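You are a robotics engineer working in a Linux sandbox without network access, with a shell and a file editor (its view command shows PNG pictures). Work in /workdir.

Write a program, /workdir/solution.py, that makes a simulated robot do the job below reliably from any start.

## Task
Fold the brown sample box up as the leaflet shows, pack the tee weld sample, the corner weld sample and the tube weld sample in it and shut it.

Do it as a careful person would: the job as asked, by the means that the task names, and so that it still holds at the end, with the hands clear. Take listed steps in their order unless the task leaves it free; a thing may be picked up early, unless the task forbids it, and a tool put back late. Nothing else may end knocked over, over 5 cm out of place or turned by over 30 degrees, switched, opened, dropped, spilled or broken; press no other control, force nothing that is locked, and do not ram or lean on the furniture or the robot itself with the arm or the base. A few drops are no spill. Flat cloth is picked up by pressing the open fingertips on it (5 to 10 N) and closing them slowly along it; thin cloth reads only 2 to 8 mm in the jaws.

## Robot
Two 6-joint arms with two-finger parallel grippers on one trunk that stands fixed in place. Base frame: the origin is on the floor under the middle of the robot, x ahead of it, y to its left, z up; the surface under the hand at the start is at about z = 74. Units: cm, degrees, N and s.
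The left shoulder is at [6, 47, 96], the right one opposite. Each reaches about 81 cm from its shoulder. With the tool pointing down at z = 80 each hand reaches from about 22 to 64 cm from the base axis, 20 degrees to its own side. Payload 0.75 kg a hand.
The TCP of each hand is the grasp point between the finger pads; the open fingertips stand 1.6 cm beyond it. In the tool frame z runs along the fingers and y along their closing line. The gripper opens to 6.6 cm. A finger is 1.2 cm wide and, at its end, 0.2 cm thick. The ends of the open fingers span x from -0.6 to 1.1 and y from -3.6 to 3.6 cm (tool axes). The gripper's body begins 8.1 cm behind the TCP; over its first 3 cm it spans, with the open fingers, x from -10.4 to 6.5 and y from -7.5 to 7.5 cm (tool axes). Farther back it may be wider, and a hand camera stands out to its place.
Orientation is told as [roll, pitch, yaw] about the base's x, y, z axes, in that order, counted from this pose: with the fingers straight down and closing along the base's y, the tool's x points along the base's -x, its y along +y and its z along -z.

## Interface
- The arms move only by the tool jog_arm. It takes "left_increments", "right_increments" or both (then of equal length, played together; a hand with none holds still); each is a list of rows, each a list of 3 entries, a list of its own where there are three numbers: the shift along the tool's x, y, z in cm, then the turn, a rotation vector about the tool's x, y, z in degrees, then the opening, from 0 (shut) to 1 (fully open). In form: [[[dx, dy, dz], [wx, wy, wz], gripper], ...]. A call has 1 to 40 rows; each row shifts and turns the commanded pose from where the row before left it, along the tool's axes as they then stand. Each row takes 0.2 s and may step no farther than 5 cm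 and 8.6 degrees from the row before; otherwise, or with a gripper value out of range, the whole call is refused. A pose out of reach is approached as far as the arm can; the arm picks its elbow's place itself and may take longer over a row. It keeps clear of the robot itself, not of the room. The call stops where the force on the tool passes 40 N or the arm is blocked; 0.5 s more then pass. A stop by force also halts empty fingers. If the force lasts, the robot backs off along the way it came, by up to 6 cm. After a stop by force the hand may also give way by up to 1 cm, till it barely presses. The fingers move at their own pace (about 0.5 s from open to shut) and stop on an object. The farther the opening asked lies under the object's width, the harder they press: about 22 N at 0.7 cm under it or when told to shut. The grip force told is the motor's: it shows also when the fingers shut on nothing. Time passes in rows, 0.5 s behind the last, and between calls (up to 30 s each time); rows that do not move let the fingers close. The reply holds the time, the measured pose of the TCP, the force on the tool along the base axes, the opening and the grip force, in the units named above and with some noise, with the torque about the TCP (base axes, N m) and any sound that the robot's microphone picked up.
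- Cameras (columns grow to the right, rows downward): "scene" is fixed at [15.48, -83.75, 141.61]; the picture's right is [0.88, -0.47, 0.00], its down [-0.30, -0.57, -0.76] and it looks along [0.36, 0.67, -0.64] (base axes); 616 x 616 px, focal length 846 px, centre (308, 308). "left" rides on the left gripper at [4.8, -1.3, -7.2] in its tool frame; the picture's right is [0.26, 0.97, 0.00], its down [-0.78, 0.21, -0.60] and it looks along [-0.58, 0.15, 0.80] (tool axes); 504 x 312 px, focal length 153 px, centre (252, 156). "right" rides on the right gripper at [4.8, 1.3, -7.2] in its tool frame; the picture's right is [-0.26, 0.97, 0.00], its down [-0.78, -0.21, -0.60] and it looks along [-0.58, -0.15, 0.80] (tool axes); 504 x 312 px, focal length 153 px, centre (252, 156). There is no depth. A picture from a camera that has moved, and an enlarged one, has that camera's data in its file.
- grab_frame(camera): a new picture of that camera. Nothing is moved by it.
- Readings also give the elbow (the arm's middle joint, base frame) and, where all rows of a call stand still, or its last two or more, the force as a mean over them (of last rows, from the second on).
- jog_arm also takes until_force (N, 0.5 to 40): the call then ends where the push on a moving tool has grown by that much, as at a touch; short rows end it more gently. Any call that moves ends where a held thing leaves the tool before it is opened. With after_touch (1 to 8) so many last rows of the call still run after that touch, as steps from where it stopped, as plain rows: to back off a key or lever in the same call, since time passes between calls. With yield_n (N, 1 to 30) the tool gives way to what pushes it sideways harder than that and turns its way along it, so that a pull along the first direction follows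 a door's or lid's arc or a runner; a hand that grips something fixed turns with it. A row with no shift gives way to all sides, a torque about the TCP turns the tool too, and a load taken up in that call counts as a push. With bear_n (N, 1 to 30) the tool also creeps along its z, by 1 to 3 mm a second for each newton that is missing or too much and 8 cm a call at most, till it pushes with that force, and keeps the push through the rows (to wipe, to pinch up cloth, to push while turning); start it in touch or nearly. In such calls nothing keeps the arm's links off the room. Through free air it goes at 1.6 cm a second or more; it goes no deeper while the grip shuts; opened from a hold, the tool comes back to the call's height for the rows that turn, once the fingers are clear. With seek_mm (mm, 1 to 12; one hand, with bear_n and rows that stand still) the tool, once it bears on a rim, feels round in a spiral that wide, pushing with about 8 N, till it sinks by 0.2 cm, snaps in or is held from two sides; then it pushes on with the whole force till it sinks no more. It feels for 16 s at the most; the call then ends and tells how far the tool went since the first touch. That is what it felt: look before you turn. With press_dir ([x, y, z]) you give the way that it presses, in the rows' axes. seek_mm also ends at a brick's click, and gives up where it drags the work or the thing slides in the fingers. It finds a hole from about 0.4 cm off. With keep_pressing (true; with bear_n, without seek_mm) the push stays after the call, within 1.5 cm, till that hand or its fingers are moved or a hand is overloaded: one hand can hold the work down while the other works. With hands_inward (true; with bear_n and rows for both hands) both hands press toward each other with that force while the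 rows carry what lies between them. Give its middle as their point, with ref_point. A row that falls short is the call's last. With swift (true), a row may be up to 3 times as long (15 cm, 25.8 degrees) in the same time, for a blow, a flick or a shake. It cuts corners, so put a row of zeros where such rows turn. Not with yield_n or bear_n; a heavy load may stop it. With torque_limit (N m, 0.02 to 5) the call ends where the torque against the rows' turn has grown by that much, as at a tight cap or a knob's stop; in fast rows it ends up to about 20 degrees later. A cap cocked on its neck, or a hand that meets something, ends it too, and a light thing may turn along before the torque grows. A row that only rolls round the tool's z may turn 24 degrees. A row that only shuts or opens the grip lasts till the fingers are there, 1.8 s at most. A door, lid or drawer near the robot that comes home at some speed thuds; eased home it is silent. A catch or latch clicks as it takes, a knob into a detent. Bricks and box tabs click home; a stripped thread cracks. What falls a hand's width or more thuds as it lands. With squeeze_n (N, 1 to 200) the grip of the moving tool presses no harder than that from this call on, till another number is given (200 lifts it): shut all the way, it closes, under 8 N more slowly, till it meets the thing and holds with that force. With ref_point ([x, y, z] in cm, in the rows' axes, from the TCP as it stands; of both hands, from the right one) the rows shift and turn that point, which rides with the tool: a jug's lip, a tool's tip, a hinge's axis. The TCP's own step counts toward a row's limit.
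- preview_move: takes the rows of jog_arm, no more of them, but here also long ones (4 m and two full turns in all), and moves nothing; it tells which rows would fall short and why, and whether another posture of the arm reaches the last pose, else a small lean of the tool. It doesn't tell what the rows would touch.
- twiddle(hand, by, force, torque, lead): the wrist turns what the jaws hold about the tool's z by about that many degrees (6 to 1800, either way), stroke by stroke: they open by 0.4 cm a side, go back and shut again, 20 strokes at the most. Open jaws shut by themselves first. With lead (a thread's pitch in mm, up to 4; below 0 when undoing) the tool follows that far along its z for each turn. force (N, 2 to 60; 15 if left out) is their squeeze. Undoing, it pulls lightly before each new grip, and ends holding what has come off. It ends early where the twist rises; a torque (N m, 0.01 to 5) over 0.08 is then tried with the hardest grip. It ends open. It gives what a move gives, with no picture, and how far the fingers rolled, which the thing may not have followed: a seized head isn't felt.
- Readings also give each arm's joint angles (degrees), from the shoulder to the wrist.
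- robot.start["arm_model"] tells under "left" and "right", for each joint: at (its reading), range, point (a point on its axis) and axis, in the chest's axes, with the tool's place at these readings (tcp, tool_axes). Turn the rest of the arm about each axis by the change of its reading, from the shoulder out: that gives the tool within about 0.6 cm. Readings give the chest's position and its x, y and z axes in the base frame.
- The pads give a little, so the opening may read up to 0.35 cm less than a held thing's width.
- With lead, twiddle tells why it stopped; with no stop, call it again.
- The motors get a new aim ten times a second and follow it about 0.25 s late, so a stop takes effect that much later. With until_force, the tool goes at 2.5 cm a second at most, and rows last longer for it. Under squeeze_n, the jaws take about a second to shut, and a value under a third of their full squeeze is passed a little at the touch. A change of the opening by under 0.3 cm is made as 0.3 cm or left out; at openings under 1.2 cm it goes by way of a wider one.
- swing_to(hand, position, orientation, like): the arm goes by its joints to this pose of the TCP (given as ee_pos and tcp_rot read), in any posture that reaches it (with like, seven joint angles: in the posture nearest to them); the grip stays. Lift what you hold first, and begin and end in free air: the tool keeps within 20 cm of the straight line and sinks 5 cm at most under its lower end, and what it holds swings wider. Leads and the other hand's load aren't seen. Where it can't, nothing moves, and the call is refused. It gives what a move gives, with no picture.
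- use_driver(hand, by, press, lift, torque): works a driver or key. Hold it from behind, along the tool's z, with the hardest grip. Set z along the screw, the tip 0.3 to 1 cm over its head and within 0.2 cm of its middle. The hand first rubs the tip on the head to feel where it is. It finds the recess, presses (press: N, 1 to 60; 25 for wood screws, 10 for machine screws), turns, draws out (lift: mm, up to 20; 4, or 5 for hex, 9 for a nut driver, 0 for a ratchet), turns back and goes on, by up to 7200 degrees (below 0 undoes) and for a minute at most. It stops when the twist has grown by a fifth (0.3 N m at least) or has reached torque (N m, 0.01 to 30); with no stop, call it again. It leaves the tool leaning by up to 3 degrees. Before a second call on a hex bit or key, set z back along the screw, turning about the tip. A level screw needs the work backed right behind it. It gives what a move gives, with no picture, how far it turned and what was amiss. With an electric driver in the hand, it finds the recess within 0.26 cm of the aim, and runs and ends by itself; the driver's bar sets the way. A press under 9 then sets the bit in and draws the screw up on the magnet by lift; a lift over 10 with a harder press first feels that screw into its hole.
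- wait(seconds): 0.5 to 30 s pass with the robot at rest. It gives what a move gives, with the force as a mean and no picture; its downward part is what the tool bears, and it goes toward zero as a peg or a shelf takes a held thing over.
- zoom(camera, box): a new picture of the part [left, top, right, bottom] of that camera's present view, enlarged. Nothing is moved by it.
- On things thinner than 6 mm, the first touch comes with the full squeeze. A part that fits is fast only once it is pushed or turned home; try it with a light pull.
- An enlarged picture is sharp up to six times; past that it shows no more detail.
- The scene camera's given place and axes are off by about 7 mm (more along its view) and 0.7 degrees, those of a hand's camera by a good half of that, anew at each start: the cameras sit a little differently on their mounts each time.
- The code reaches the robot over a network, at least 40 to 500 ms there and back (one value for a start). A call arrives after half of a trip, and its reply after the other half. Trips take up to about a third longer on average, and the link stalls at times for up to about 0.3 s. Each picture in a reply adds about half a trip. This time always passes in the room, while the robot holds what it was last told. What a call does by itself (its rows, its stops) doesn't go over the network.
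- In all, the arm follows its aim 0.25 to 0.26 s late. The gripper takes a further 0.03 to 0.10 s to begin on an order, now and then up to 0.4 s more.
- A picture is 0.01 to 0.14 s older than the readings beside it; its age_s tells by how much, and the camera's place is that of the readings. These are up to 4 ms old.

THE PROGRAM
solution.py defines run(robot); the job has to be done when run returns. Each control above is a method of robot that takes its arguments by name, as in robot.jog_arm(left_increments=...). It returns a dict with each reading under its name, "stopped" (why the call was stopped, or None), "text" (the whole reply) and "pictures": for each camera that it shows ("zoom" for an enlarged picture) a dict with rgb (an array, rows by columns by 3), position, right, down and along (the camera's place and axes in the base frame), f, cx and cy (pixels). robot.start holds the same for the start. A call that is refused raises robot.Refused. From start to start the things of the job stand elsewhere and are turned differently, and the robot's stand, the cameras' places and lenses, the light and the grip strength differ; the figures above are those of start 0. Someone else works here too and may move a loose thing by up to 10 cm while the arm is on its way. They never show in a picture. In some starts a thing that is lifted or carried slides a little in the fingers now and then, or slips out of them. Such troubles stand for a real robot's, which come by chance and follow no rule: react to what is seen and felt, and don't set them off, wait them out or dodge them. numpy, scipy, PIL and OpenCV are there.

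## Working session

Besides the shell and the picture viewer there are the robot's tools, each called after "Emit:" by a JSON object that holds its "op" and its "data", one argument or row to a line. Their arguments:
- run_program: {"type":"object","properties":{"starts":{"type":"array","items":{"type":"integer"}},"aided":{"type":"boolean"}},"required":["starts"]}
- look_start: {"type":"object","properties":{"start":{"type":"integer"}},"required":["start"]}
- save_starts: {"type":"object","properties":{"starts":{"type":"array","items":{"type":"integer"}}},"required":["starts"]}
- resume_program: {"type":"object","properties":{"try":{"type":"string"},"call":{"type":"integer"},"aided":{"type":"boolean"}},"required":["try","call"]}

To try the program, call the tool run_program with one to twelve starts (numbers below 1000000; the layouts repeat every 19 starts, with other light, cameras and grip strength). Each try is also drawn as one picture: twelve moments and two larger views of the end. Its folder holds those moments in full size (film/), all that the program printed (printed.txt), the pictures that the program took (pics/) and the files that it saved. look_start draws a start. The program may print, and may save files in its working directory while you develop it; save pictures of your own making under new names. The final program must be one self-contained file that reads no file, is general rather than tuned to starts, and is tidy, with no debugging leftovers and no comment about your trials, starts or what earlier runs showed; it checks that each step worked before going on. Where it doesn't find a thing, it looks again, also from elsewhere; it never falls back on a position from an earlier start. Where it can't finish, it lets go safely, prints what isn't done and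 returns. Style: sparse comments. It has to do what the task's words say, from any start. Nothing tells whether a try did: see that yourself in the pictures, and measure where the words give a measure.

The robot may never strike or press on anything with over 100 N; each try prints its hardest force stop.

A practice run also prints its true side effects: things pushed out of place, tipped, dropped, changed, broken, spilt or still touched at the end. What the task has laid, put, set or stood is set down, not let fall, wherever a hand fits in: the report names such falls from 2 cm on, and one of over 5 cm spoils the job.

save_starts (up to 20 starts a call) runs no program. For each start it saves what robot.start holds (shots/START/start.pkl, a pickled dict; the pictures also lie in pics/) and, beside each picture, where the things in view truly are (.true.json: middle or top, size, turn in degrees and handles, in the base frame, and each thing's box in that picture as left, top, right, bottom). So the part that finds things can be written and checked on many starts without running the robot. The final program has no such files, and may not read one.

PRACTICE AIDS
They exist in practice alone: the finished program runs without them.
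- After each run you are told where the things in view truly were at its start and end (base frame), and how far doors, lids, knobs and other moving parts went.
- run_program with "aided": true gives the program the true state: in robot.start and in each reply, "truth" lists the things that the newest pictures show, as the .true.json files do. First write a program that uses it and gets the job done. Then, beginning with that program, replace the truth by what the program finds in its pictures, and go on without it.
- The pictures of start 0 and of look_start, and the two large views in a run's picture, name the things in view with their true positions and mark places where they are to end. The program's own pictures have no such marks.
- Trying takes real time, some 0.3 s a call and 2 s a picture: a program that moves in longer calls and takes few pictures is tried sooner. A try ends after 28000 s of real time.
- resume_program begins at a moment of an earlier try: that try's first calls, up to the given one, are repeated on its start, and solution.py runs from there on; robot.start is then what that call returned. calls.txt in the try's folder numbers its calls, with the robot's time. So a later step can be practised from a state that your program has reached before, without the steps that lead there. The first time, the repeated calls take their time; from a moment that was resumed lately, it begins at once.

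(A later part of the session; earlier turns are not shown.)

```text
truly, parts that move: brown sample box left lid wing turns from 90 (shut) to 0 (open) degrees: 0 at the start, 0 to 0.6 on the way, 0.6 at the end; brown sample box left back ear turns from 90 (shut) to 0 (open) degrees: 0 at the start, -69.2 to 171.1 on the way, 93.3 at the end; brown sample box inner wall turns from 90 (shut) to 0 (open) degrees: 0 at the start, 0 to 41.6 on the way, 15.3 at the end; brown sample box left front ear turns from 90 (shut) to 0 (open) degrees: -0 at the start, -69.2 to 169.3 on the way, 90.1 at the end; brown sample box wall top turns from 90 (shut) to 0 (open) degrees: -0 at the start, -0 to 98.6 on the way, 36.7 at the end; brown sample box lid turns from 90 (shut) to 0 (open) degrees: -0 at the start, -0.5 to 5.7 on the way, -0.1 at the end; brown sample box front wall turns from 90 (shut) to 0 (open) degrees: -0 at the start, -0.1 to 91.8 on the way, 52.7 at the end; brown sample box lid flap turns from 90 (shut) to 0 (open) degrees: 0 at the start, 0 to 0.8 on the way, 0.7 at the end

start 60: the program ran to its end; ended at 596 s after 376 calls; force stops 0; side effects: none; picture: runs/098_start60/film.png
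truly, at the start (base frame, cm): brown sample box middle [37.2, 5.8, 74.1], turned -56.0 degrees; tee weld sample middle [22.3, 22.8, 75.0], turned -1.0 degrees; brown sample box inside top [37.3, 5.9, 74.3], turned -56.0 degrees; corner weld sample middle [27.9, 33.6, 75.0], turned 73.0 degrees; tube weld sample middle [55.1, -1.7, 75.0], turned -70.0 degrees; brown sample box inner wall middle [27.1, -1.0, 74.1], turned to 0.0 degrees (shut 90.0, open 0.0); brown sample box wall top middle [29.0, 0.3, 74.1], turned to -0.0 degrees (shut 90.0, open 0.0); brown sample box front wall middle [30.9, 1.6, 74.1], turned to -0.0 degrees (shut 90.0, open 0.0); brown sample box right front ear middle [37.0, -7.7, 74.1], turned to -0.0 degrees (shut 90.0, open 0.0); brown sample box left front ear middle [24.5, 10.7, 74.1], turned to -0.0 degrees (shut 90.0, open 0.0); brown sample box left lid wing middle [43.9, 22.6, 74.1], turned to 0.0 degrees (shut 90.0, open 0.0); brown sample box left back ear middle [37.2, 19.3, 74.1], turned to 0.0 degrees (shut 90.0, open 0.0); brown sample box right side middle [43.4, -3.3, 74.1], turned to 0.0 degrees (shut 90.0, open 0.0); brown sample box left side middle [30.9, 15.0, 74.1], turned to 0.0 degrees (shut 90.0, open 0.0); brown sample box back wall middle [43.5, 10.1, 74.1], turned to -0.0 degrees (shut 90.0, open 0.0); brown sample box right back ear middle [49.6, 0.9, 74.1], turned to 0.0 degrees (shut 90.0, open 0.0)
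truly, at the end (base frame, cm): brown sample box middle [41.7, -1.4, 74.2], turned -45.0 degrees; tee weld sample middle [22.3, 22.8, 75.0], turned -1.0 degrees; brown sample box inside top [41.8, -1.3, 74.3], turned -45.0 degrees; corner weld sample middle [27.9, 33.6, 75.0], turned 73.0 degrees; tube weld sample middle [54.3, -18.5, 75.0], turned -67.0 degrees; brown sample box inner wall middle [34.9, -8.2, 79.3], turned to 1.4 degrees (shut 90.0, open 0.0); brown sample box left lid wing middle [45.0, 16.4, 74.2], turned to 0.4 degrees (shut 90.0, open 0.0); brown sample box wall top middle [35.9, -7.3, 77.5], turned to 1.3 degrees (shut 90.0, open 0.0); brown sample box left back ear middle [40.3, 7.1, 76.1], turned to 97.2 degrees (shut 90.0, open 0.0); brown sample box left side middle [35.2, 5.0, 76.1], turned to 90.3 degrees (shut 90.0, open 0.0); brown sample box right front ear middle [42.7, -9.9, 76.0], turned to 89.6 degrees (shut 90.0, open 0.0); brown sample box front wall middle [36.9, -6.3, 75.7], turned to 51.5 degrees (shut 90.0, open 0.0); brown sample box left front ear middle [33.1, -0.5, 76.1], turned to 88.3 degrees (shut 90.0, open 0.0); brown sample box right side middle [48.2, -7.8, 76.1], turned to 91.1 degrees (shut 90.0, open 0.0); brown sample box lid middle [52.0, 9.1, 74.1], turned to 0.0 degrees (shut 90.0, open 0.0); brown sample box back wall middle [47.1, 4.0, 74.2], turned to -0.0 degrees (shut 90.0, open 0.0)
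truly, parts that move: brown sample box inner wall turns from 90 (shut) to 0 (open) degrees: 0 at the start, 0 to 2.3 on the way, 1.4 at the end; brown sample box wall top turns from 90 (shut) to 0 (open) degrees: -0 at the start, -0 to 2.8 on the way, 1.3 at the end; brown sample box front wall turns from 90 (shut) to 0 (open) degrees: -0 at the start, -0.3 to 90.8 on the way, 51.5 at the end; brown sample box right front ear turns from 90 (shut) to 0 (open) degrees: -0 at the start, -72.2 to 168.8 on the way, 89.6 at the end; brown sample box left front ear turns from 90 (shut) to 0 (open) degrees: -0 at the start, -71.2 to 163.4 on the way, 88.3 at the end; brown sample box left lid wing turns from 90 (shut) to 0 (open) degrees: 0 at the start, 0 to 0.4 on the way, 0.4 at the end; brown sample box left back ear turns from 90 (shut) to 0 (open) degrees: 0 at the start, -71.1 to 172 on the way, 97.2 at the end; brown sample box right side turns from 90 (shut) to 0 (open) degrees: 0 at the start, -0.1 to 158.8 on the way, 91.1 at the end

start 61: the program ran to its end; ended at 785 s after 549 calls; force stops 3, the hardest at 40 N; side effects: none; picture: runs/098_start61/film.png
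truly, at the start (base frame, cm): brown sample box middle [45.5, 8.6, 74.1], turned 157.0 degrees; tee weld sample middle [31.3, 31.0, 75.0], turned 63.0 degrees; brown sample box inside top [45.4, 8.4, 74.3], turned 157.0 degrees; corner weld sample middle [28.4, 18.1, 75.0], turned 101.0 degrees; tube weld sample middle [48.2, -16.7, 75.0], turned -86.0 degrees; brown sample box right lid wing middle [30.3, -1.2, 74.1], turned to 0.0 degrees (shut 90.0, open 0.0); brown sample box lid middle [39.7, -4.9, 74.1], turned to -0.0 degrees (shut 90.0, open 0.0); brown sample box right back ear middle [32.3, 6.0, 74.1], turned to 0.0 degrees (shut 90.0, open 0.0); brown sample box back wall middle [42.5, 1.6, 74.1], turned to -0.0 degrees (shut 90.0, open 0.0); brown sample box lid flap middle [37.1, -11.1, 74.1], turned to 0.0 degrees (shut 90.0, open 0.0); brown sample box right side middle [35.3, 13.0, 74.1], turned to 0.0 degrees (shut 90.0, open 0.0); brown sample box left lid wing middle [48.9, -9.1, 74.1], turned to 0.0 degrees (shut 90.0, open 0.0); brown sample box left back ear middle [52.7, -2.7, 74.1], turned to 0.0 degrees (shut 90.0, open 0.0); brown sample box left side middle [55.7, 4.2, 74.1], turned to 0.0 degrees (shut 90.0, open 0.0); brown sample box front wall middle [48.5, 15.6, 74.1], turned to -0.0 degrees (shut 90.0, open 0.0); brown sample box right front ear middle [38.3, 20.1, 74.1], turned to -0.0 degrees (shut 90.0, open 0.0)
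truly, at the end (base frame, cm): brown sample box middle [42.1, -1.3, 74.2], turned -45.0 degrees; tee weld sample middle [31.3, 31.0, 75.0], turned 63.0 degrees; brown sample box inside top [42.2, -1.2, 74.3], turned -45.0 degrees; corner weld sample middle [27.4, 19.9, 75.0], turned 162.0 degrees; tube weld sample middle [57.2, -27.5, 75.0], turned -84.0 degrees; brown sample box left lid wing middle [45.5, 16.4, 74.2], turned to 1.0 degrees (shut 90.0, open 0.0); brown sample box wall top middle [36.6, -6.9, 77.6], turned to 56.4 degrees (shut 90.0, open 0.0); brown sample box inner wall middle [37.7, -5.8, 79.1], turned to 30.6 degrees (shut 90.0, open 0.0); brown sample box right front ear middle [43.1, -9.9, 76.1], turned to 89.1 degrees (shut 90.0, open 0.0); brown sample box left back ear middle [40.6, 7.4, 76.4], turned to 94.9 degrees (shut 90.0, open 0.0); brown sample box front wall middle [37.3, -6.2, 75.7], turned to 53.1 degrees (shut 90.0, open 0.0); brown sample box left side middle [35.4, 5.3, 76.1], turned to 80.4 degrees (shut 90.0, open 0.0); sample box leaflet middle [58.8, 41.5, 87.3], turned -24.0 degrees; brown sample box left front ear middle [33.2, -0.3, 76.5], turned to 84.0 degrees (shut 90.0, open 0.0); brown sample box right side middle [48.6, -7.8, 76.1], turned to 90.5 degrees (shut 90.0, open 0.0); brown sample box lid middle [52.5, 9.1, 74.2], turned to 0.4 degrees (shut 90.0, open 0.0)
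truly, parts that move: brown sample box right lid wing turns from 90 (shut) to 0 (open) degrees: 0 at the start, 0 to 0.6 on the way, 0.5 at the end; brown sample box lid turns from 90 (shut) to 0 (open) degrees: -0 at the start, -2 to 1.3 on the way, 0.4 at the end; brown sample box right back ear turns from 90 (shut) to 0 (open) degrees: 0 at the start, -71 to 170.2 on the way, 92.4 at the end; brown sample box back wall turns from 90 (shut) to 0 (open) degrees: -0 at the start, -3.9 to 1.9 on the way, -0.3 at the end; brown sample box lid flap turns from 90 (shut) to 0 (open) degrees: 0 at the start, 0 to 0.7 on the way, 0.7 at the end; brown sample box right side turns from 90 (shut) to 0 (open) degrees: 0 at the start, -0.1 to 158.6 on the way, 90.5 at the end; brown sample box left lid wing turns from 90 (shut) to 0 (open) degrees: 0 at the start, 0 to 1.2 on the way, 1 at the end; brown sample box left back ear turns from 90 (shut) to 0 (open) degrees: 0 at the start, -39.7 to 172 on the way, 94.9 at the end

start 62: the program ran to its end; ended at 724 s after 376 calls; force stops 0; side effects: none; picture: runs/098_start62/film.png
truly, at the start (base frame, cm): brown sample box middle [47.7, 6.0, 74.1], turned -35.0 degrees; tee weld sample middle [26.9, 12.7, 75.0], turned -14.0 degrees; brown sample box inside top [47.8, 6.1, 74.3], turned -35.0 degrees; corner weld sample middle [32.5, 22.8, 75.0], turned 52.0 degrees; tube weld sample middle [54.0, -20.4, 75.0], turned -80.0 degrees; brown sample box left back ear middle [42.9, 18.5, 74.1], turned to 0.0 degrees (shut 90.0, open 0.0); brown sample box inner wall middle [40.8, -4.0, 74.1], turned to 0.0 degrees (shut 90.0, open 0.0); brown sample box left side middle [38.6, 12.4, 74.1],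 turned to 0.0 degrees (shut 90.0, open 0.0); brown sample box wall top middle [42.1, -2.1, 74.1], turned to -0.0 degrees (shut 90.0, open 0.0); brown sample box front wall middle [43.4, -0.3, 74.1], turned to -0.0 degrees (shut 90.0, open 0.0); brown sample box left lid wing middle [48.0, 24.1, 74.1], turned to 0.0 degrees (shut 90.0, open 0.0); brown sample box left front ear middle [34.2, 6.0, 74.1], turned to -0.0 degrees (shut 90.0, open 0.0); brown sample box back wall middle [52.1, 12.3, 74.1], turned to -0.0 degrees (shut 90.0, open 0.0); brown sample box right front ear middle [52.4, -6.7, 74.1], turned to -0.0 degrees (shut 90.0, open 0.0); brown sample box lid middle [56.1, 18.1, 74.1], turned to -0.0 degrees (shut 90.0, open 0.0); brown sample box right side middle [56.8, -0.3, 74.1], turned to 0.0 degrees (shut 90.0, open 0.0)
truly, at the end (base frame, cm): brown sample box middle [39.2, 0.0, 74.2], turned -35.0 degrees; tee weld sample middle [27.8, 32.2, 75.0], turned -13.0 degrees; brown sample box inside top [39.3, 0.2, 74.3], turned -35.0 degrees; corner weld sample middle [35.0, 27.3, 75.0], turned 55.0 degrees; tube weld sample middle [54.0, -20.4, 75.0], turned -80.0 degrees; brown sample box left side middle [31.7, 5.3, 76.1], turned to 89.7 degrees (shut 90.0, open 0.0); brown sample box left back ear middle [36.1, 11.4, 76.1], turned to 3.7 degrees (shut 90.0, open 0.0); brown sample box wall top middle [36.1, -4.4, 78.1], turned to 79.3 degrees (shut 90.0, open 0.0); brown sample box inner wall middle [36.4, -4.0, 76.3], turned to 99.4 degrees (shut 90.0, open 0.0); brown sample box front wall middle [35.9, -4.6, 76.1], turned to 89.3 degrees (shut 90.0, open 0.0); brown sample box back wall middle [43.6, 6.3, 74.2], turned to -0.3 degrees (shut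 90.0, open 0.0); brown sample box right side middle [46.7, -5.2, 76.1], turned to 91.7 degrees (shut 90.0, open 0.0); brown sample box left lid wing middle [39.5, 18.1, 74.2], turned to 1.2 degrees (shut 90.0, open 0.0); brown sample box right back ear middle [47.8, 0.3, 76.1], turned to 94.4 degrees (shut 90.0, open 0.0); brown sample box lid middle [47.7, 12.1, 74.2], turned to -0.3 degrees (shut 90.0, open 0.0); brown sample box lid flap middle [51.5, 17.6, 74.2], turned to 0.4 degrees (shut 90.0, open 0.0)
truly, parts that move: brown sample box left back ear turns from 90 (shut) to 0 (open) degrees: 0 at the start, -69.5 to 22.7 on the way, 3.7 at the end; brown sample box inner wall turns from 90 (shut) to 0 (open) degrees: 0 at the start, 0 to 110.7 on the way, 99.4 at the end; brown sample box left side turns from 90 (shut) to 0 (open) degrees: 0 at the start, 0 to 157.7 on the way, 89.7 at the end; brown sample box wall top turns from 90 (shut) to 0 (open) degrees: -0 at the start, -0 to 97.4 on the way, 79.3 at the end; brown sample box front wall turns from 90 (shut) to 0 (open) degrees: -0 at the start, -0.3 to 91.6 on the way, 89.3 at the end; brown sample box left lid wing turns from 90 (shut) to 0 (open) degrees: 0 at the start, 0 to 1.3 on the way, 1.2 at the end; brown sample box left front ear turns from 90 (shut) to 0 (open) degrees: -0 at the start, -69.5 to 172 on the way, 89.5 at the end; brown sample box back wall turns from 90 (shut) to 0 (open) degrees: -0 at the start, -2.6 to 3.1 on the way, -0.3 at the end

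start 63: the program ran to its end; ended at 900 s after 538 calls; force stops 0; side effects: none; picture: runs/098_start63/film.png
truly, at the start (base frame, cm): brown sample box middle [38.4, 4.3, 74.1], turned -46.0 degrees; tee weld sample middle [28.0, 19.1, 75.0], turned 24.0 degrees; brown sample box inside top [38.5, 4.4, 74.3], turned -46.0 degrees; corner weld sample middle [24.0, 27.9, 75.0], turned 164.0 degrees; tube weld sample middle [53.9, -16.9, 75.0], turned 83.0 degrees; brown sample box left side middle [30.7, 12.3, 74.1], turned to 0.0 degrees (shut 90.0, open 0.0); brown sample box left back ear middle [36.2, 17.5, 74.1], turned to 0.0 degrees (shut 90.0, open 0.0); brown sample box inner wall middle [29.7, -4.2, 74.1], turned to 0.0 degrees (shut 90.0, open 0.0); brown sample box wall top middle [31.3, -2.6, 74.1], turned to -0.0 degrees (shut 90.0, open 0.0); brown sample box front wall middle [32.9, -1.0, 74.1], turned to -0.0 degrees (shut 90.0, open 0.0); brown sample box left front ear middle [25.1, 6.9, 74.1], turned to -0.0 degrees (shut 90.0, open 0.0); brown sample box left lid wing middle [42.2, 21.9, 74.1], turned to 0.0 degrees (shut 90.0, open 0.0); brown sample box back wall middle [43.9, 9.5, 74.1], turned to -0.0 degrees (shut 90.0, open 0.0); brown sample box right front ear middle [40.5, -9.1, 74.1], turned to -0.0 degrees (shut 90.0, open 0.0); brown sample box lid middle [49.0, 14.5, 74.1], turned to -0.0 degrees (shut 90.0, open 0.0); brown sample box right side middle [46.1, -3.8, 74.1], turned to 0.0 degrees (shut 90.0, open 0.0)
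truly, at the end (base frame, cm): brown sample box middle [33.1, -2.1, 74.1], turned -38.0 degrees; brown sample box inside top [33.2, -2.0, 74.3], turned -38.0 degrees; brown sample box right front ear middle [35.1, -10.4, 76.0], turned to 89.5 degrees (shut 90.0, open 0.0); brown sample box wall top middle [29.9, -6.3, 78.1], turned to 83.2 degrees (shut 90.0, open 0.0); brown sample box front wall middle [29.7, -6.6, 76.1], turned to 89.3 degrees (shut 90.0, open 0.0); brown sample box inner wall middle [30.1, -6.0, 76.2], turned to 95.7 degrees (shut 90.0, open 0.0); brown sample box lid flap middle [30.4, -5.7, 75.9], turned to 82.8 degrees (shut 90.0, open 0.0); brown sample box right side middle [40.3, -7.7, 76.1], turned to 91.8 degrees (shut 90.0, open 0.0); brown sample box right lid wing middle [40.2, -6.9, 76.3], turned to 96.4 degrees (shut 90.0, open 0.0); brown sample box left lid wing middle [26.7, 3.5, 76.3], turned to 97.2 degrees (shut 90.0, open 0.0); brown sample box left side middle [26.0, 3.5, 76.1], turned to 91.6 degrees (shut 90.0, open 0.0); brown sample box lid middle [33.6, -1.6, 77.7], turned to 96.6 degrees (shut 90.0, open 0.0); brown sample box back wall middle [36.7, 2.4, 76.1], turned to 87.1 degrees (shut 90.0, open 0.0)
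truly, parts that move: brown sample box left side turns from 90 (shut) to 0 (open) degrees: 0 at the start, 0 to 158.5 on the way, 91.6 at the end; brown sample box left back ear turns from 90 (shut) to 0 (open) degrees: 0 at the start, -72.5 to 172 on the way, 90.4 at the end; brown sample box inner wall turns from 90 (shut) to 0 (open) degrees: 0 at the start, 0 to 110.4 on the way, 95.7 at the end; brown sample box wall top turns from 90 (shut) to 0 (open) degrees: -0 at the start, -0 to 98.7 on the way, 83.2 at the end; brown sample box front wall turns from 90 (shut) to 0 (open) degrees: -0 at the start, -0.7 to 91.6 on the way, 89.3 at the end; brown sample box left front ear turns from 90 (shut) to 0 (open) degrees: -0 at the start, -72.5 to 159.6 on the way, 89.5 at the end; brown sample box left lid wing turns from 90 (shut) to 0 (open) degrees: 0 at the start, 0 to 172 on the way, 97.2 at the end; brown sample box back wall turns from 90 (shut) to 0 (open) degrees: -0 at the start, -0.2 to 90.9 on the way, 87.1 at the end

start 64: the program did not end by itself; ended at 120 s after 68 calls; force stops 0; side effects: none; picture: runs/098_start64/film.png
truly, at the start (base frame, cm): brown sample box middle [38.4, -0.5, 74.1], turned -80.0 degrees; tee weld sample middle [34.2, 21.3, 75.0], turned 0.0 degrees; brown sample box inside top [38.6, -0.5, 74.3], turned -80.0 degrees; corner weld sample middle [62.2, 21.0, 75.0], turned -143.0 degrees; tube weld sample middle [40.5, -18.0, 75.0], turned -156.0 degrees; brown sample box left front ear middle [28.8, 9.0, 74.1], turned to -0.0 degrees (shut 90.0, open 0.0); brown sample box left side middle [36.4, 10.4, 74.1], turned to 0.0 degrees (shut 90.0, open 0.0); brown sample box inner wall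 middle [26.5, -2.7, 74.1], turned to -0.0 degrees (shut 90.0, open 0.0); brown sample box wall top middle [28.7, -2.3, 74.1], turned to -0.0 degrees (shut 90.0, open 0.0); brown sample box front wall middle [30.9, -1.9, 74.1], turned to -0.0 degrees (shut 90.0, open 0.0); brown sample box right front ear middle [32.8, -12.8, 74.1], turned to -0.0 degrees (shut 90.0, open 0.0); brown sample box left back ear middle [43.8, 11.8, 74.1], turned to 0.0 degrees (shut 90.0, open 0.0); brown sample box right side middle [40.5, -11.4, 74.1], turned to 0.0 degrees (shut 90.0, open 0.0); brown sample box left lid wing middle [51.3, 12.2, 74.1], turned to 0.0 degrees (shut 90.0, open 0.0); brown sample box back wall middle [45.9, 0.9, 74.1], turned to -0.0 degrees (shut 90.0, open 0.0); brown sample box right back ear middle [47.9, -10.0, 74.1], turned to 0.0 degrees (shut 90.0, open 0.0)
truly, at the end (base frame, cm): brown sample box middle [38.4, -0.5, 74.1], turned -80.0 degrees; tee weld sample middle [33.8, 27.5, 75.0], turned -1.0 degrees; brown sample box inside top [38.6, -0.5, 74.3], turned -80.0 degrees; corner weld sample middle [51.2, 30.3, 75.0], turned -153.0 degrees; tube weld sample middle [40.5, -18.0, 75.0], turned -156.0 degrees; brown sample box left lid wing middle [51.3, 12.2, 74.1], turned to 0.0 degrees (shut 90.0, open 0.0); brown sample box left back ear middle [43.8, 11.8, 74.1], turned to 0.0 degrees (shut 90.0, open 0.0); brown sample box left side middle [36.4, 10.4, 74.1], turned to 0.0 degrees (shut 90.0, open 0.0); brown sample box lid middle [52.9, 2.2, 74.1], turned to -0.0 degrees (shut 90.0, open 0.0); brown sample box right front ear middle [32.8, -12.8, 74.1], turned to -0.0 degrees (shut 90.0, open 0.0); brown sample box lid flap middle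 [59.5, 3.4, 74.1], turned to 0.0 degrees (shut 90.0, open 0.0); brown sample box back wall middle [45.9, 0.9, 74.1], turned to -0.0 degrees (shut 90.0, open 0.0); brown sample box left front ear middle [28.8, 9.0, 74.1], turned to -0.0 degrees (shut 90.0, open 0.0); brown sample box right side middle [40.5, -11.4, 74.1], turned to 0.0 degrees (shut 90.0, open 0.0); sample box leaflet middle [81.3, 12.6, 87.3], turned -96.0 degrees; brown sample box inner wall middle [26.5, -2.7, 74.1], turned to -0.0 degrees (shut 90.0, open 0.0)
truly, parts that move: brown sample box left front ear turns from 90 (shut) to 0 (open) degrees: -0 at the start, -0 to -0 on the way, -0 at the end; brown sample box left side turns from 90 (shut) to 0 (open) degrees: 0 at the start, 0 to 0 on the way, 0 at the end; brown sample box inner wall turns from 90 (shut) to 0 (open) degrees: -0 at the start, -0 to -0 on the way, -0 at the end; brown sample box wall top turns from 90 (shut) to 0 (open) degrees: -0 at the start, -0 to -0 on the way, -0 at the end; brown sample box front wall turns from 90 (shut) to 0 (open) degrees: -0 at the start, -0 to -0 on the way, -0 at the end; brown sample box right front ear turns from 90 (shut) to 0 (open) degrees: -0 at the start, -0 to -0 on the way, -0 at the end; brown sample box left back ear turns from 90 (shut) to 0 (open) degrees: 0 at the start, 0 to 0 on the way, 0 at the end; brown sample box right side turns from 90 (shut) to 0 (open) degrees: 0 at the start, 0 to 0 on the way, 0 at the end

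start 65: the program ran to its end; ended at 715 s after 479 calls; force stops 0; side effects: none; picture: runs/098_start65/film.png
truly, at the start (base frame, cm): brown sample box middle [36.2, -3.8, 74.1], turned -35.0 degrees; tee weld sample middle [39.6, 24.9, 75.0], turned -35.0 degrees; brown sample box inside top [36.3, -3.6, 74.3], turned -35.0 degrees; corner weld sample middle [23.6, 20.0, 75.0], turned 99.0 degrees; tube weld sample middle [62.7, -17.9, 75.0], turned 59.0 degrees; brown sample box left lid wing middle [36.6, 14.3, 74.1], turned to 0.0 degrees (shut 90.0, open 0.0); brown sample box lid flap middle [48.5, 13.7, 74.1], turned to 0.0 degrees (shut 90.0, open 0.0); brown sample box lid middle [44.7, 8.3, 74.1], turned to -0.0 degrees (shut 90.0, open 0.0); brown sample box left back ear middle [31.5, 8.8, 74.1], turned to 0.0 degrees (shut 90.0, open 0.0); brown sample box back wall middle [40.6, 2.5, 74.1], turned to -0.0 degrees (shut 90.0, open 0.0); sample box leaflet middle [68.1, 24.0, 87.3], turned -33.0 degrees; brown sample box left side middle [27.1, 2.7, 74.1], turned to 0.0 degrees (shut 90.0, open 0.0); brown sample box right lid wing middle [53.1, 2.6, 74.1], turned to 0.0 degrees (shut 90.0, open 0.0); brown sample box front wall middle [31.7, -10.0, 74.1], turned to -0.0 degrees (shut 90.0, open 0.0); brown sample box wall top middle [30.4, -11.8, 74.1], turned to -0.0 degrees (shut 90.0, open 0.0); brown sample box inner wall middle [29.1, -13.7, 74.1], turned to -0.0 degrees (shut 90.0, open 0.0)
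truly, at the end (base frame, cm): brown sample box middle [34.0, -1.6, 74.1], turned -35.0 degrees; brown sample box inside top [34.1, -1.5, 74.3], turned -35.0 degrees; brown sample box right front ear middle [36.5, -9.8, 76.1], turned to 89.5 degrees (shut 90.0, open 0.0); brown sample box wall top middle [30.9, -6.0, 78.1], turned to 81.5 degrees (shut 90.0, open 0.0); brown sample box front wall middle [30.7, -6.3, 76.1], turned to 89.3 degrees (shut 90.0, open 0.0); brown sample box inner wall middle [31.1, -5.7, 76.2], turned to 97.4 degrees (shut 90.0, open 0.0); brown sample box lid flap middle [31.4, -5.3, 76.2], turned to 84.5 degrees (shut 90.0, open 0.0); brown sample box right side middle [41.5, -6.8, 76.1], turned to 89.6 degrees (shut 90.0, open 0.0); brown sample box left lid wing middle [27.2, 3.7, 76.5], turned to 96.8 degrees (shut 90.0, open 0.0); brown sample box right lid wing middle [41.3, -6.1, 76.5], turned to 97.1 degrees (shut 90.0, open 0.0); brown sample box left side middle [26.5, 3.6, 76.1], turned to 91.5 degrees (shut 90.0, open 0.0); brown sample box lid middle [34.4, -1.0, 77.9], turned to 94.9 degrees (shut 90.0, open 0.0); brown sample box back wall middle [37.3, 3.1, 76.1], turned to 86.9 degrees (shut 90.0, open 0.0); brown sample box right back ear middle [42.7, -1.2, 76.1], turned to 89.3 degrees (shut 90.0, open 0.0); sample box leaflet middle [68.1, 24.0, 87.3], turned -33.0 degrees
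truly, parts that move: brown sample box left lid wing turns from 90 (shut) to 0 (open) degrees: 0 at the start, 0 to 170.6 on the way, 96.8 at the end; brown sample box lid flap turns from 90 (shut) to 0 (open) degrees: 0 at the start, 0 to 107.5 on the way, 84.5 at the end; brown sample box lid turns from 90 (shut) to 0 (open) degrees: -0 at the start, -3.6 to 94.9 on the way, 94.9 at the end; brown sample box left back ear turns from 90 (shut) to 0 (open) degrees: 0 at the start, -63.3 to 172 on the way, 91.2 at the end; brown sample box back wall turns from 90 (shut) to 0 (open) degrees: -0 at the start, -0.2 to 90.7 on the way, 86.9 at the end; brown sample box left side turns from 90 (shut) to 0 (open) degrees: 0 at the start, 0 to 156 on the way, 91.5 at the end; brown sample box right lid wing turns from 90 (shut) to 0 (open) degrees: 0 at the start, 0 to 172 on the way, 97.1 at the end; brown sample box front wall turns from 90 (shut) to 0 (open) degrees: -0 at the start, -0.2 to 91.3 on the way, 89.3 at the end

start 66: the program ran to its end; ended at 318 s after 255 calls; force stops 0; side effects: lab box is still touched; picture: runs/098_start66/film.png
truly, at the start (base frame, cm): brown sample box middle [44.8, -20.1, 74.1], turned 95.0 degrees; tee weld sample middle [27.0, -5.0, 75.0], turned 18.0 degrees; brown sample box inside top [44.6, -20.1, 74.3], turned 95.0 degrees; corner weld sample middle [36.0, 11.4, 75.0], turned -135.0 degrees; tube weld sample middle [27.6, -45.2, 75.0], turned -143.0 degrees; brown sample box right lid wing middle [29.0, -11.3, 74.1], turned to 0.0 degrees (shut 90.0, open 0.0); brown sample box right back ear middle [36.3, -9.7, 74.1], turned to 0.0 degrees (shut 90.0, open 0.0); brown sample box right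 side middle [43.9, -9.1, 74.1], turned to 0.0 degrees (shut 90.0, open 0.0); brown sample box left back ear middle [38.2, -31.8, 74.1], turned to 0.0 degrees (shut 90.0, open 0.0); brown sample box left lid wing middle [30.7, -31.5, 74.1], turned to 0.0 degrees (shut 90.0, open 0.0); brown sample box left side middle [45.7, -31.2, 74.1], turned to 0.0 degrees (shut 90.0, open 0.0); brown sample box lid middle [30.1, -21.4, 74.1], turned to -0.0 degrees (shut 90.0, open 0.0); brown sample box back wall middle [37.2, -20.8, 74.1], turned to -0.0 degrees (shut 90.0, open 0.0); brown sample box right front ear middle [51.6, -8.4, 74.1], turned to -0.0 degrees (shut 90.0, open 0.0); brown sample box lid flap middle [23.5, -21.9, 74.1], turned to 0.0 degrees (shut 90.0, open 0.0); brown sample box left front ear middle [53.4, -30.5, 74.1], turned to -0.0 degrees (shut 90.0, open 0.0)
truly, at the end (base frame, cm): brown sample box middle [37.3, -8.0, 74.1], turned -43.0 degrees; tee weld sample middle [28.2, 27.3, 75.0], turned 17.0 degrees; brown sample box inside top [37.4, -7.9, 74.3], turned -43.0 degrees; tube weld sample middle [27.6, -45.2, 75.0], turned -143.0 degrees; brown sample box right side middle [45.4, -15.6, 74.4], turned to 8.6 degrees (shut 90.0, open 0.0); brown sample box left side middle [29.2, -0.4, 74.2], turned to 0.4 degrees (shut 90.0, open 0.0); brown sample box right front ear middle [40.1, -21.2, 74.4], turned to 0.1 degrees (shut 90.0, open 0.0); brown sample box right back ear middle [50.5, -10.1, 74.5], turned to 0.5 degrees (shut 90.0, open 0.0); brown sample box left back ear middle [34.4, 5.1, 74.2], turned to 0.4 degrees (shut 90.0, open 0.0); brown sample box left front ear middle [23.9, -6.1, 74.2], turned to 0.2 degrees (shut 90.0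, open 0.0); brown sample box back wall middle [42.5, -2.5, 74.1], turned to 0.1 degrees (shut 90.0, open 0.0); brown sample box front wall middle [32.1, -13.6, 74.2], turned to 0.1 degrees (shut 90.0, open 0.0); brown sample box wall top middle [30.5, -15.2, 74.2], turned to 0.2 degrees (shut 90.0, open 0.0); brown sample box inner wall middle [29.0, -16.9, 74.2], turned to 0.0 degrees (shut 90.0, open 0.0); brown sample box left lid wing middle [40.2, 9.8, 74.2], turned to 0.5 degrees (shut 90.0, open 0.0); brown sample box lid middle [47.4, 2.7, 74.2], turned to -0.1 degrees (shut 90.0, open 0.0)
truly, parts that move: brown sample box right lid wing turns from 90 (shut) to 0 (open) degrees: 0 at the start, 0 to 0.4 on the way, 0.4 at the end; brown sample box right back ear turns from 90 (shut) to 0 (open) degrees: 0 at the start, 0 to 0.5 on the way, 0.5 at the end; brown sample box right side turns from 90 (shut) to 0 (open) degrees: 0 at the start, 0 to 13.5 on the way, 8.6 at the end; brown sample box left back ear turns from 90 (shut) to 0 (open) degrees: 0 at the start, 0 to 0.4 on the way, 0.4 at the end; brown sample box left lid wing turns from 90 (shut) to 0 (open) degrees: 0 at the start, 0 to 0.5 on the way, 0.5 at the end; brown sample box left side turns from 90 (shut) to 0 (open) degrees: 0 at the start, 0 to 0.4 on the way, 0.4 at the end; brown sample box lid turns from 90 (shut) to 0 (open) degrees: -0 at the start, -0.1 to 0.4 on the way, -0.1 at the end; brown sample box back wall turns from 90 (shut) to 0 (open) degrees: -0 at the start, -0.5 to 0.2 on the way, 0.1 at the end

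start 67: the program ran to its end; ended at 845 s after 457 calls; force stops 0; side effects: none; picture: runs/098_start67/film.png
truly, at the start (base frame, cm): brown sample box middle [40.6, 12.9, 74.1], turned -64.0 degrees; tee weld sample middle [35.9, 34.5, 75.0], turned 124.0 degrees; brown sample box inside top [40.7, 13.0, 74.3], turned -64.0 degrees; corner weld sample middle [24.6, 31.6, 75.0], turned -96.0 degrees; tube weld sample middle [52.8, -5.5, 75.0], turned -95.0 degrees; brown sample box inner wall middle [29.6, 7.6, 74.1], turned to 0.0 degrees (shut 90.0, open 0.0); brown sample box wall top middle [31.6, 8.6, 74.1], turned to -0.0 degrees (shut 90.0, open 0.0); brown sample box front wall middle [33.7, 9.6, 74.1], turned to -0.0 degrees (shut 90.0, open 0.0); brown sample box right front ear middle [38.4, -0.5, 74.1], turned to -0.0 degrees (shut 90.0, open 0.0); brown sample box left front ear middle [28.8, 19.5, 74.1], turned to -0.0 degrees (shut 90.0, open 0.0); brown sample box right side middle [45.4, 2.9, 74.1], turned to 0.0 degrees (shut 90.0, open 0.0); brown sample box left side middle [35.7, 22.9, 74.1], turned to 0.0 degrees (shut 90.0, open 0.0); brown sample box back wall middle [47.4, 16.2, 74.1], turned to -0.0 degrees (shut 90.0, open 0.0); brown sample box right back ear middle [52.2, 6.2, 74.1], turned to 0.0 degrees (shut 90.0, open 0.0); brown sample box left back ear middle [42.5, 26.2, 74.1], turned to 0.0 degrees (shut 90.0, open 0.0); brown sample box lid middle [53.8, 19.3, 74.1], turned to -0.0 degrees (shut 90.0, open 0.0)
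truly, at the end (base frame, cm): brown sample box middle [41.2, -1.0, 74.2], turned -36.0 degrees; tee weld sample middle [35.9, 34.5, 75.0], turned 124.0 degrees; brown sample box inside top [41.3, -0.9, 74.3], turned -36.0 degrees; corner weld sample middle [24.6, 31.6, 75.0], turned -96.0 degrees; tube weld sample middle [57.0, -20.2, 75.0], turned -97.0 degrees; brown sample box left side middle [33.8, 4.3, 76.1], turned to 89.1 degrees (shut 90.0, open 0.0); brown sample box left back ear middle [39.0, 9.3, 76.1], turned to 37.7 degrees (shut 90.0, open 0.0); brown sample box wall top middle [38.1, -5.4, 78.1], turned to 79.1 degrees (shut 90.0, open 0.0); brown sample box inner wall middle [38.3, -5.1, 76.3], turned to 99.6 degrees (shut 90.0, open 0.0); brown sample box front wall middle [37.9, -5.6, 76.1], turned to 89.3 degrees (shut 90.0, open 0.0); brown sample box back wall middle [45.7, 5.2, 74.2], turned to -0.3 degrees (shut 90.0, open 0.0); brown sample box left lid wing middle [41.8, 17.0, 74.2], turned to 1.4 degrees (shut 90.0, open 0.0); brown sample box right side middle [48.6, -6.4, 76.1], turned to 91.9 degrees (shut 90.0, open 0.0); brown sample box lid middle [49.8, 10.9, 74.2], turned to 0.2 degrees (shut 90.0, open 0.0); brown sample box right back ear middle [53.0, -0.3, 76.1], turned to -0.7 degrees (shut 90.0, open 0.0); brown sample box lid flap middle [53.7, 16.3, 74.2], turned to 0.3 degrees (shut 90.0, open 0.0)
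truly, parts that move: brown sample box inner wall turns from 90 (shut) to 0 (open) degrees: 0 at the start, 0 to 110.8 on the way, 99.6 at the end; brown sample box wall top turns from 90 (shut) to 0 (open) degrees: -0 at the start, -0 to 98.8 on the way, 79.1 at the end; brown sample box front wall turns from 90 (shut) to 0 (open) degrees: -0 at the start, -0.7 to 91.6 on the way, 89.3 at the end; brown sample box right front ear turns from 90 (shut) to 0 (open) degrees: -0 at the start, -69.7 to 164 on the way, 89.5 at the end; brown sample box left front ear turns from 90 (shut) to 0 (open) degrees: -0 at the start, -65.9 to 170.3 on the way, 89.5 at the end; brown sample box right side turns from 90 (shut) to 0 (open) degrees: 0 at the start, -0.1 to 157.7 on the way, 91.9 at the end; brown sample box left side turns from 90 (shut) to 0 (open) degrees: 0 at the start, 0 to 156.5 on the way, 89.1 at the end; brown sample box back wall turns from 90 (shut) to 0 (open) degrees: -0 at the start, -0.6 to 3.1 on the way, -0.3 at the end

start 68: the program ran to its end; ended at 957 s after 519 calls; force stops 0; side effects: none; picture: runs/098_start68/film.png
truly, at the start (base frame, cm): brown sample box middle [37.9, 10.3, 74.1], turned -56.0 degrees; tee weld sample middle [35.7, 30.4, 75.0], turned 58.0 degrees; brown sample box inside top [38.0, 10.4, 74.3], turned -56.0 degrees; corner weld sample middle [25.5, 32.5, 75.0], turned -79.0 degrees; tube weld sample middle [52.6, -7.6, 75.0], turned 123.0 degrees; brown sample box inner wall middle [27.7, 3.6, 74.1], turned to 0.0 degrees (shut 90.0, open 0.0); brown sample box wall top middle [29.6, 4.8, 74.1], turned to -0.0 degrees (shut 90.0, open 0.0); brown sample box front wall middle [31.5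, 6.1, 74.1], turned to -0.0 degrees (shut 90.0, open 0.0); brown sample box right front ear middle [37.6, -3.2, 74.1], turned to -0.0 degrees (shut 90.0, open 0.0); brown sample box right side middle [44.0, 1.1, 74.1], turned to 0.0 degrees (shut 90.0, open 0.0); brown sample box left front ear middle [25.3, 15.3, 74.1], turned to -0.0 degrees (shut 90.0, open 0.0); brown sample box left back ear middle [38.0, 23.7, 74.1], turned to 0.0 degrees (shut 90.0, open 0.0); brown sample box left side middle [31.7, 19.6, 74.1], turned to 0.0 degrees (shut 90.0, open 0.0); brown sample box left lid wing middle [44.7, 27.1, 74.1], turned to 0.0 degrees (shut 90.0, open 0.0); brown sample box back wall middle [44.2, 14.6, 74.1], turned to -0.0 degrees (shut 90.0, open 0.0); brown sample box right back ear middle [50.3, 5.3, 74.1], turned to 0.0 degrees (shut 90.0, open 0.0)
truly, at the end (base frame, cm): brown sample box middle [33.1, -1.7, 74.1], turned -34.0 degrees; brown sample box inside top [33.2, -1.6, 74.3], turned -34.0 degrees; brown sample box right front ear middle [35.6, -9.9, 76.0], turned to 89.5 degrees (shut 90.0, open 0.0); brown sample box wall top middle [30.1, -6.2, 78.1], turned to 80.2 degrees (shut 90.0, open 0.0); brown sample box front wall middle [29.9, -6.4, 76.1], turned to 89.3 degrees (shut 90.0, open 0.0); brown sample box inner wall middle [30.3, -5.9, 76.3], turned to 98.6 degrees (shut 90.0, open 0.0); brown sample box lid flap middle [30.5, -5.5, 75.9], turned to 82.8 degrees (shut 90.0, open 0.0); brown sample box right side middle [40.6, -6.8, 76.1], turned to 91.1 degrees (shut 90.0, open 0.0); brown sample box left side middle [25.5, 3.3, 76.1], turned to 91.7 degrees (shut 90.0, open 0.0); brown sample box right lid wing middle [40.4,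 -6.0, 76.3], turned to 97.7 degrees (shut 90.0, open 0.0); brown sample box back wall middle [36.3, 3.0, 76.1], turned to 87.1 degrees (shut 90.0, open 0.0); brown sample box lid middle [33.5, -1.2, 77.7], turned to 96.6 degrees (shut 90.0, open 0.0); sample box leaflet middle [69.9, 34.8, 87.3], turned -38.0 degrees
truly, parts that move: brown sample box inner wall turns from 90 (shut) to 0 (open) degrees: 0 at the start, 0 to 110.3 on the way, 98.6 at the end; brown sample box wall top turns from 90 (shut) to 0 (open) degrees: -0 at the start, -0 to 98.1 on the way, 80.2 at the end; brown sample box front wall turns from 90 (shut) to 0 (open) degrees: -0 at the start, -0.2 to 91.6 on the way, 89.3 at the end; brown sample box right front ear turns from 90 (shut) to 0 (open) degrees: -0 at the start, -71.6 to 164.6 on the way, 89.5 at the end; brown sample box right side turns from 90 (shut) to 0 (open) degrees: 0 at the start, -0.2 to 158.6 on the way, 91.1 at the end; brown sample box left front ear turns from 90 (shut) to 0 (open) degrees: -0 at the start, -72.7 to 168.9 on the way, 89.5 at the end; brown sample box left back ear turns from 90 (shut) to 0 (open) degrees: 0 at the start, -72.6 to 172 on the way, 93.6 at the end; brown sample box left side turns from 90 (shut) to 0 (open) degrees: 0 at the start, 0 to 158.5 on the way, 91.7 at the end
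```

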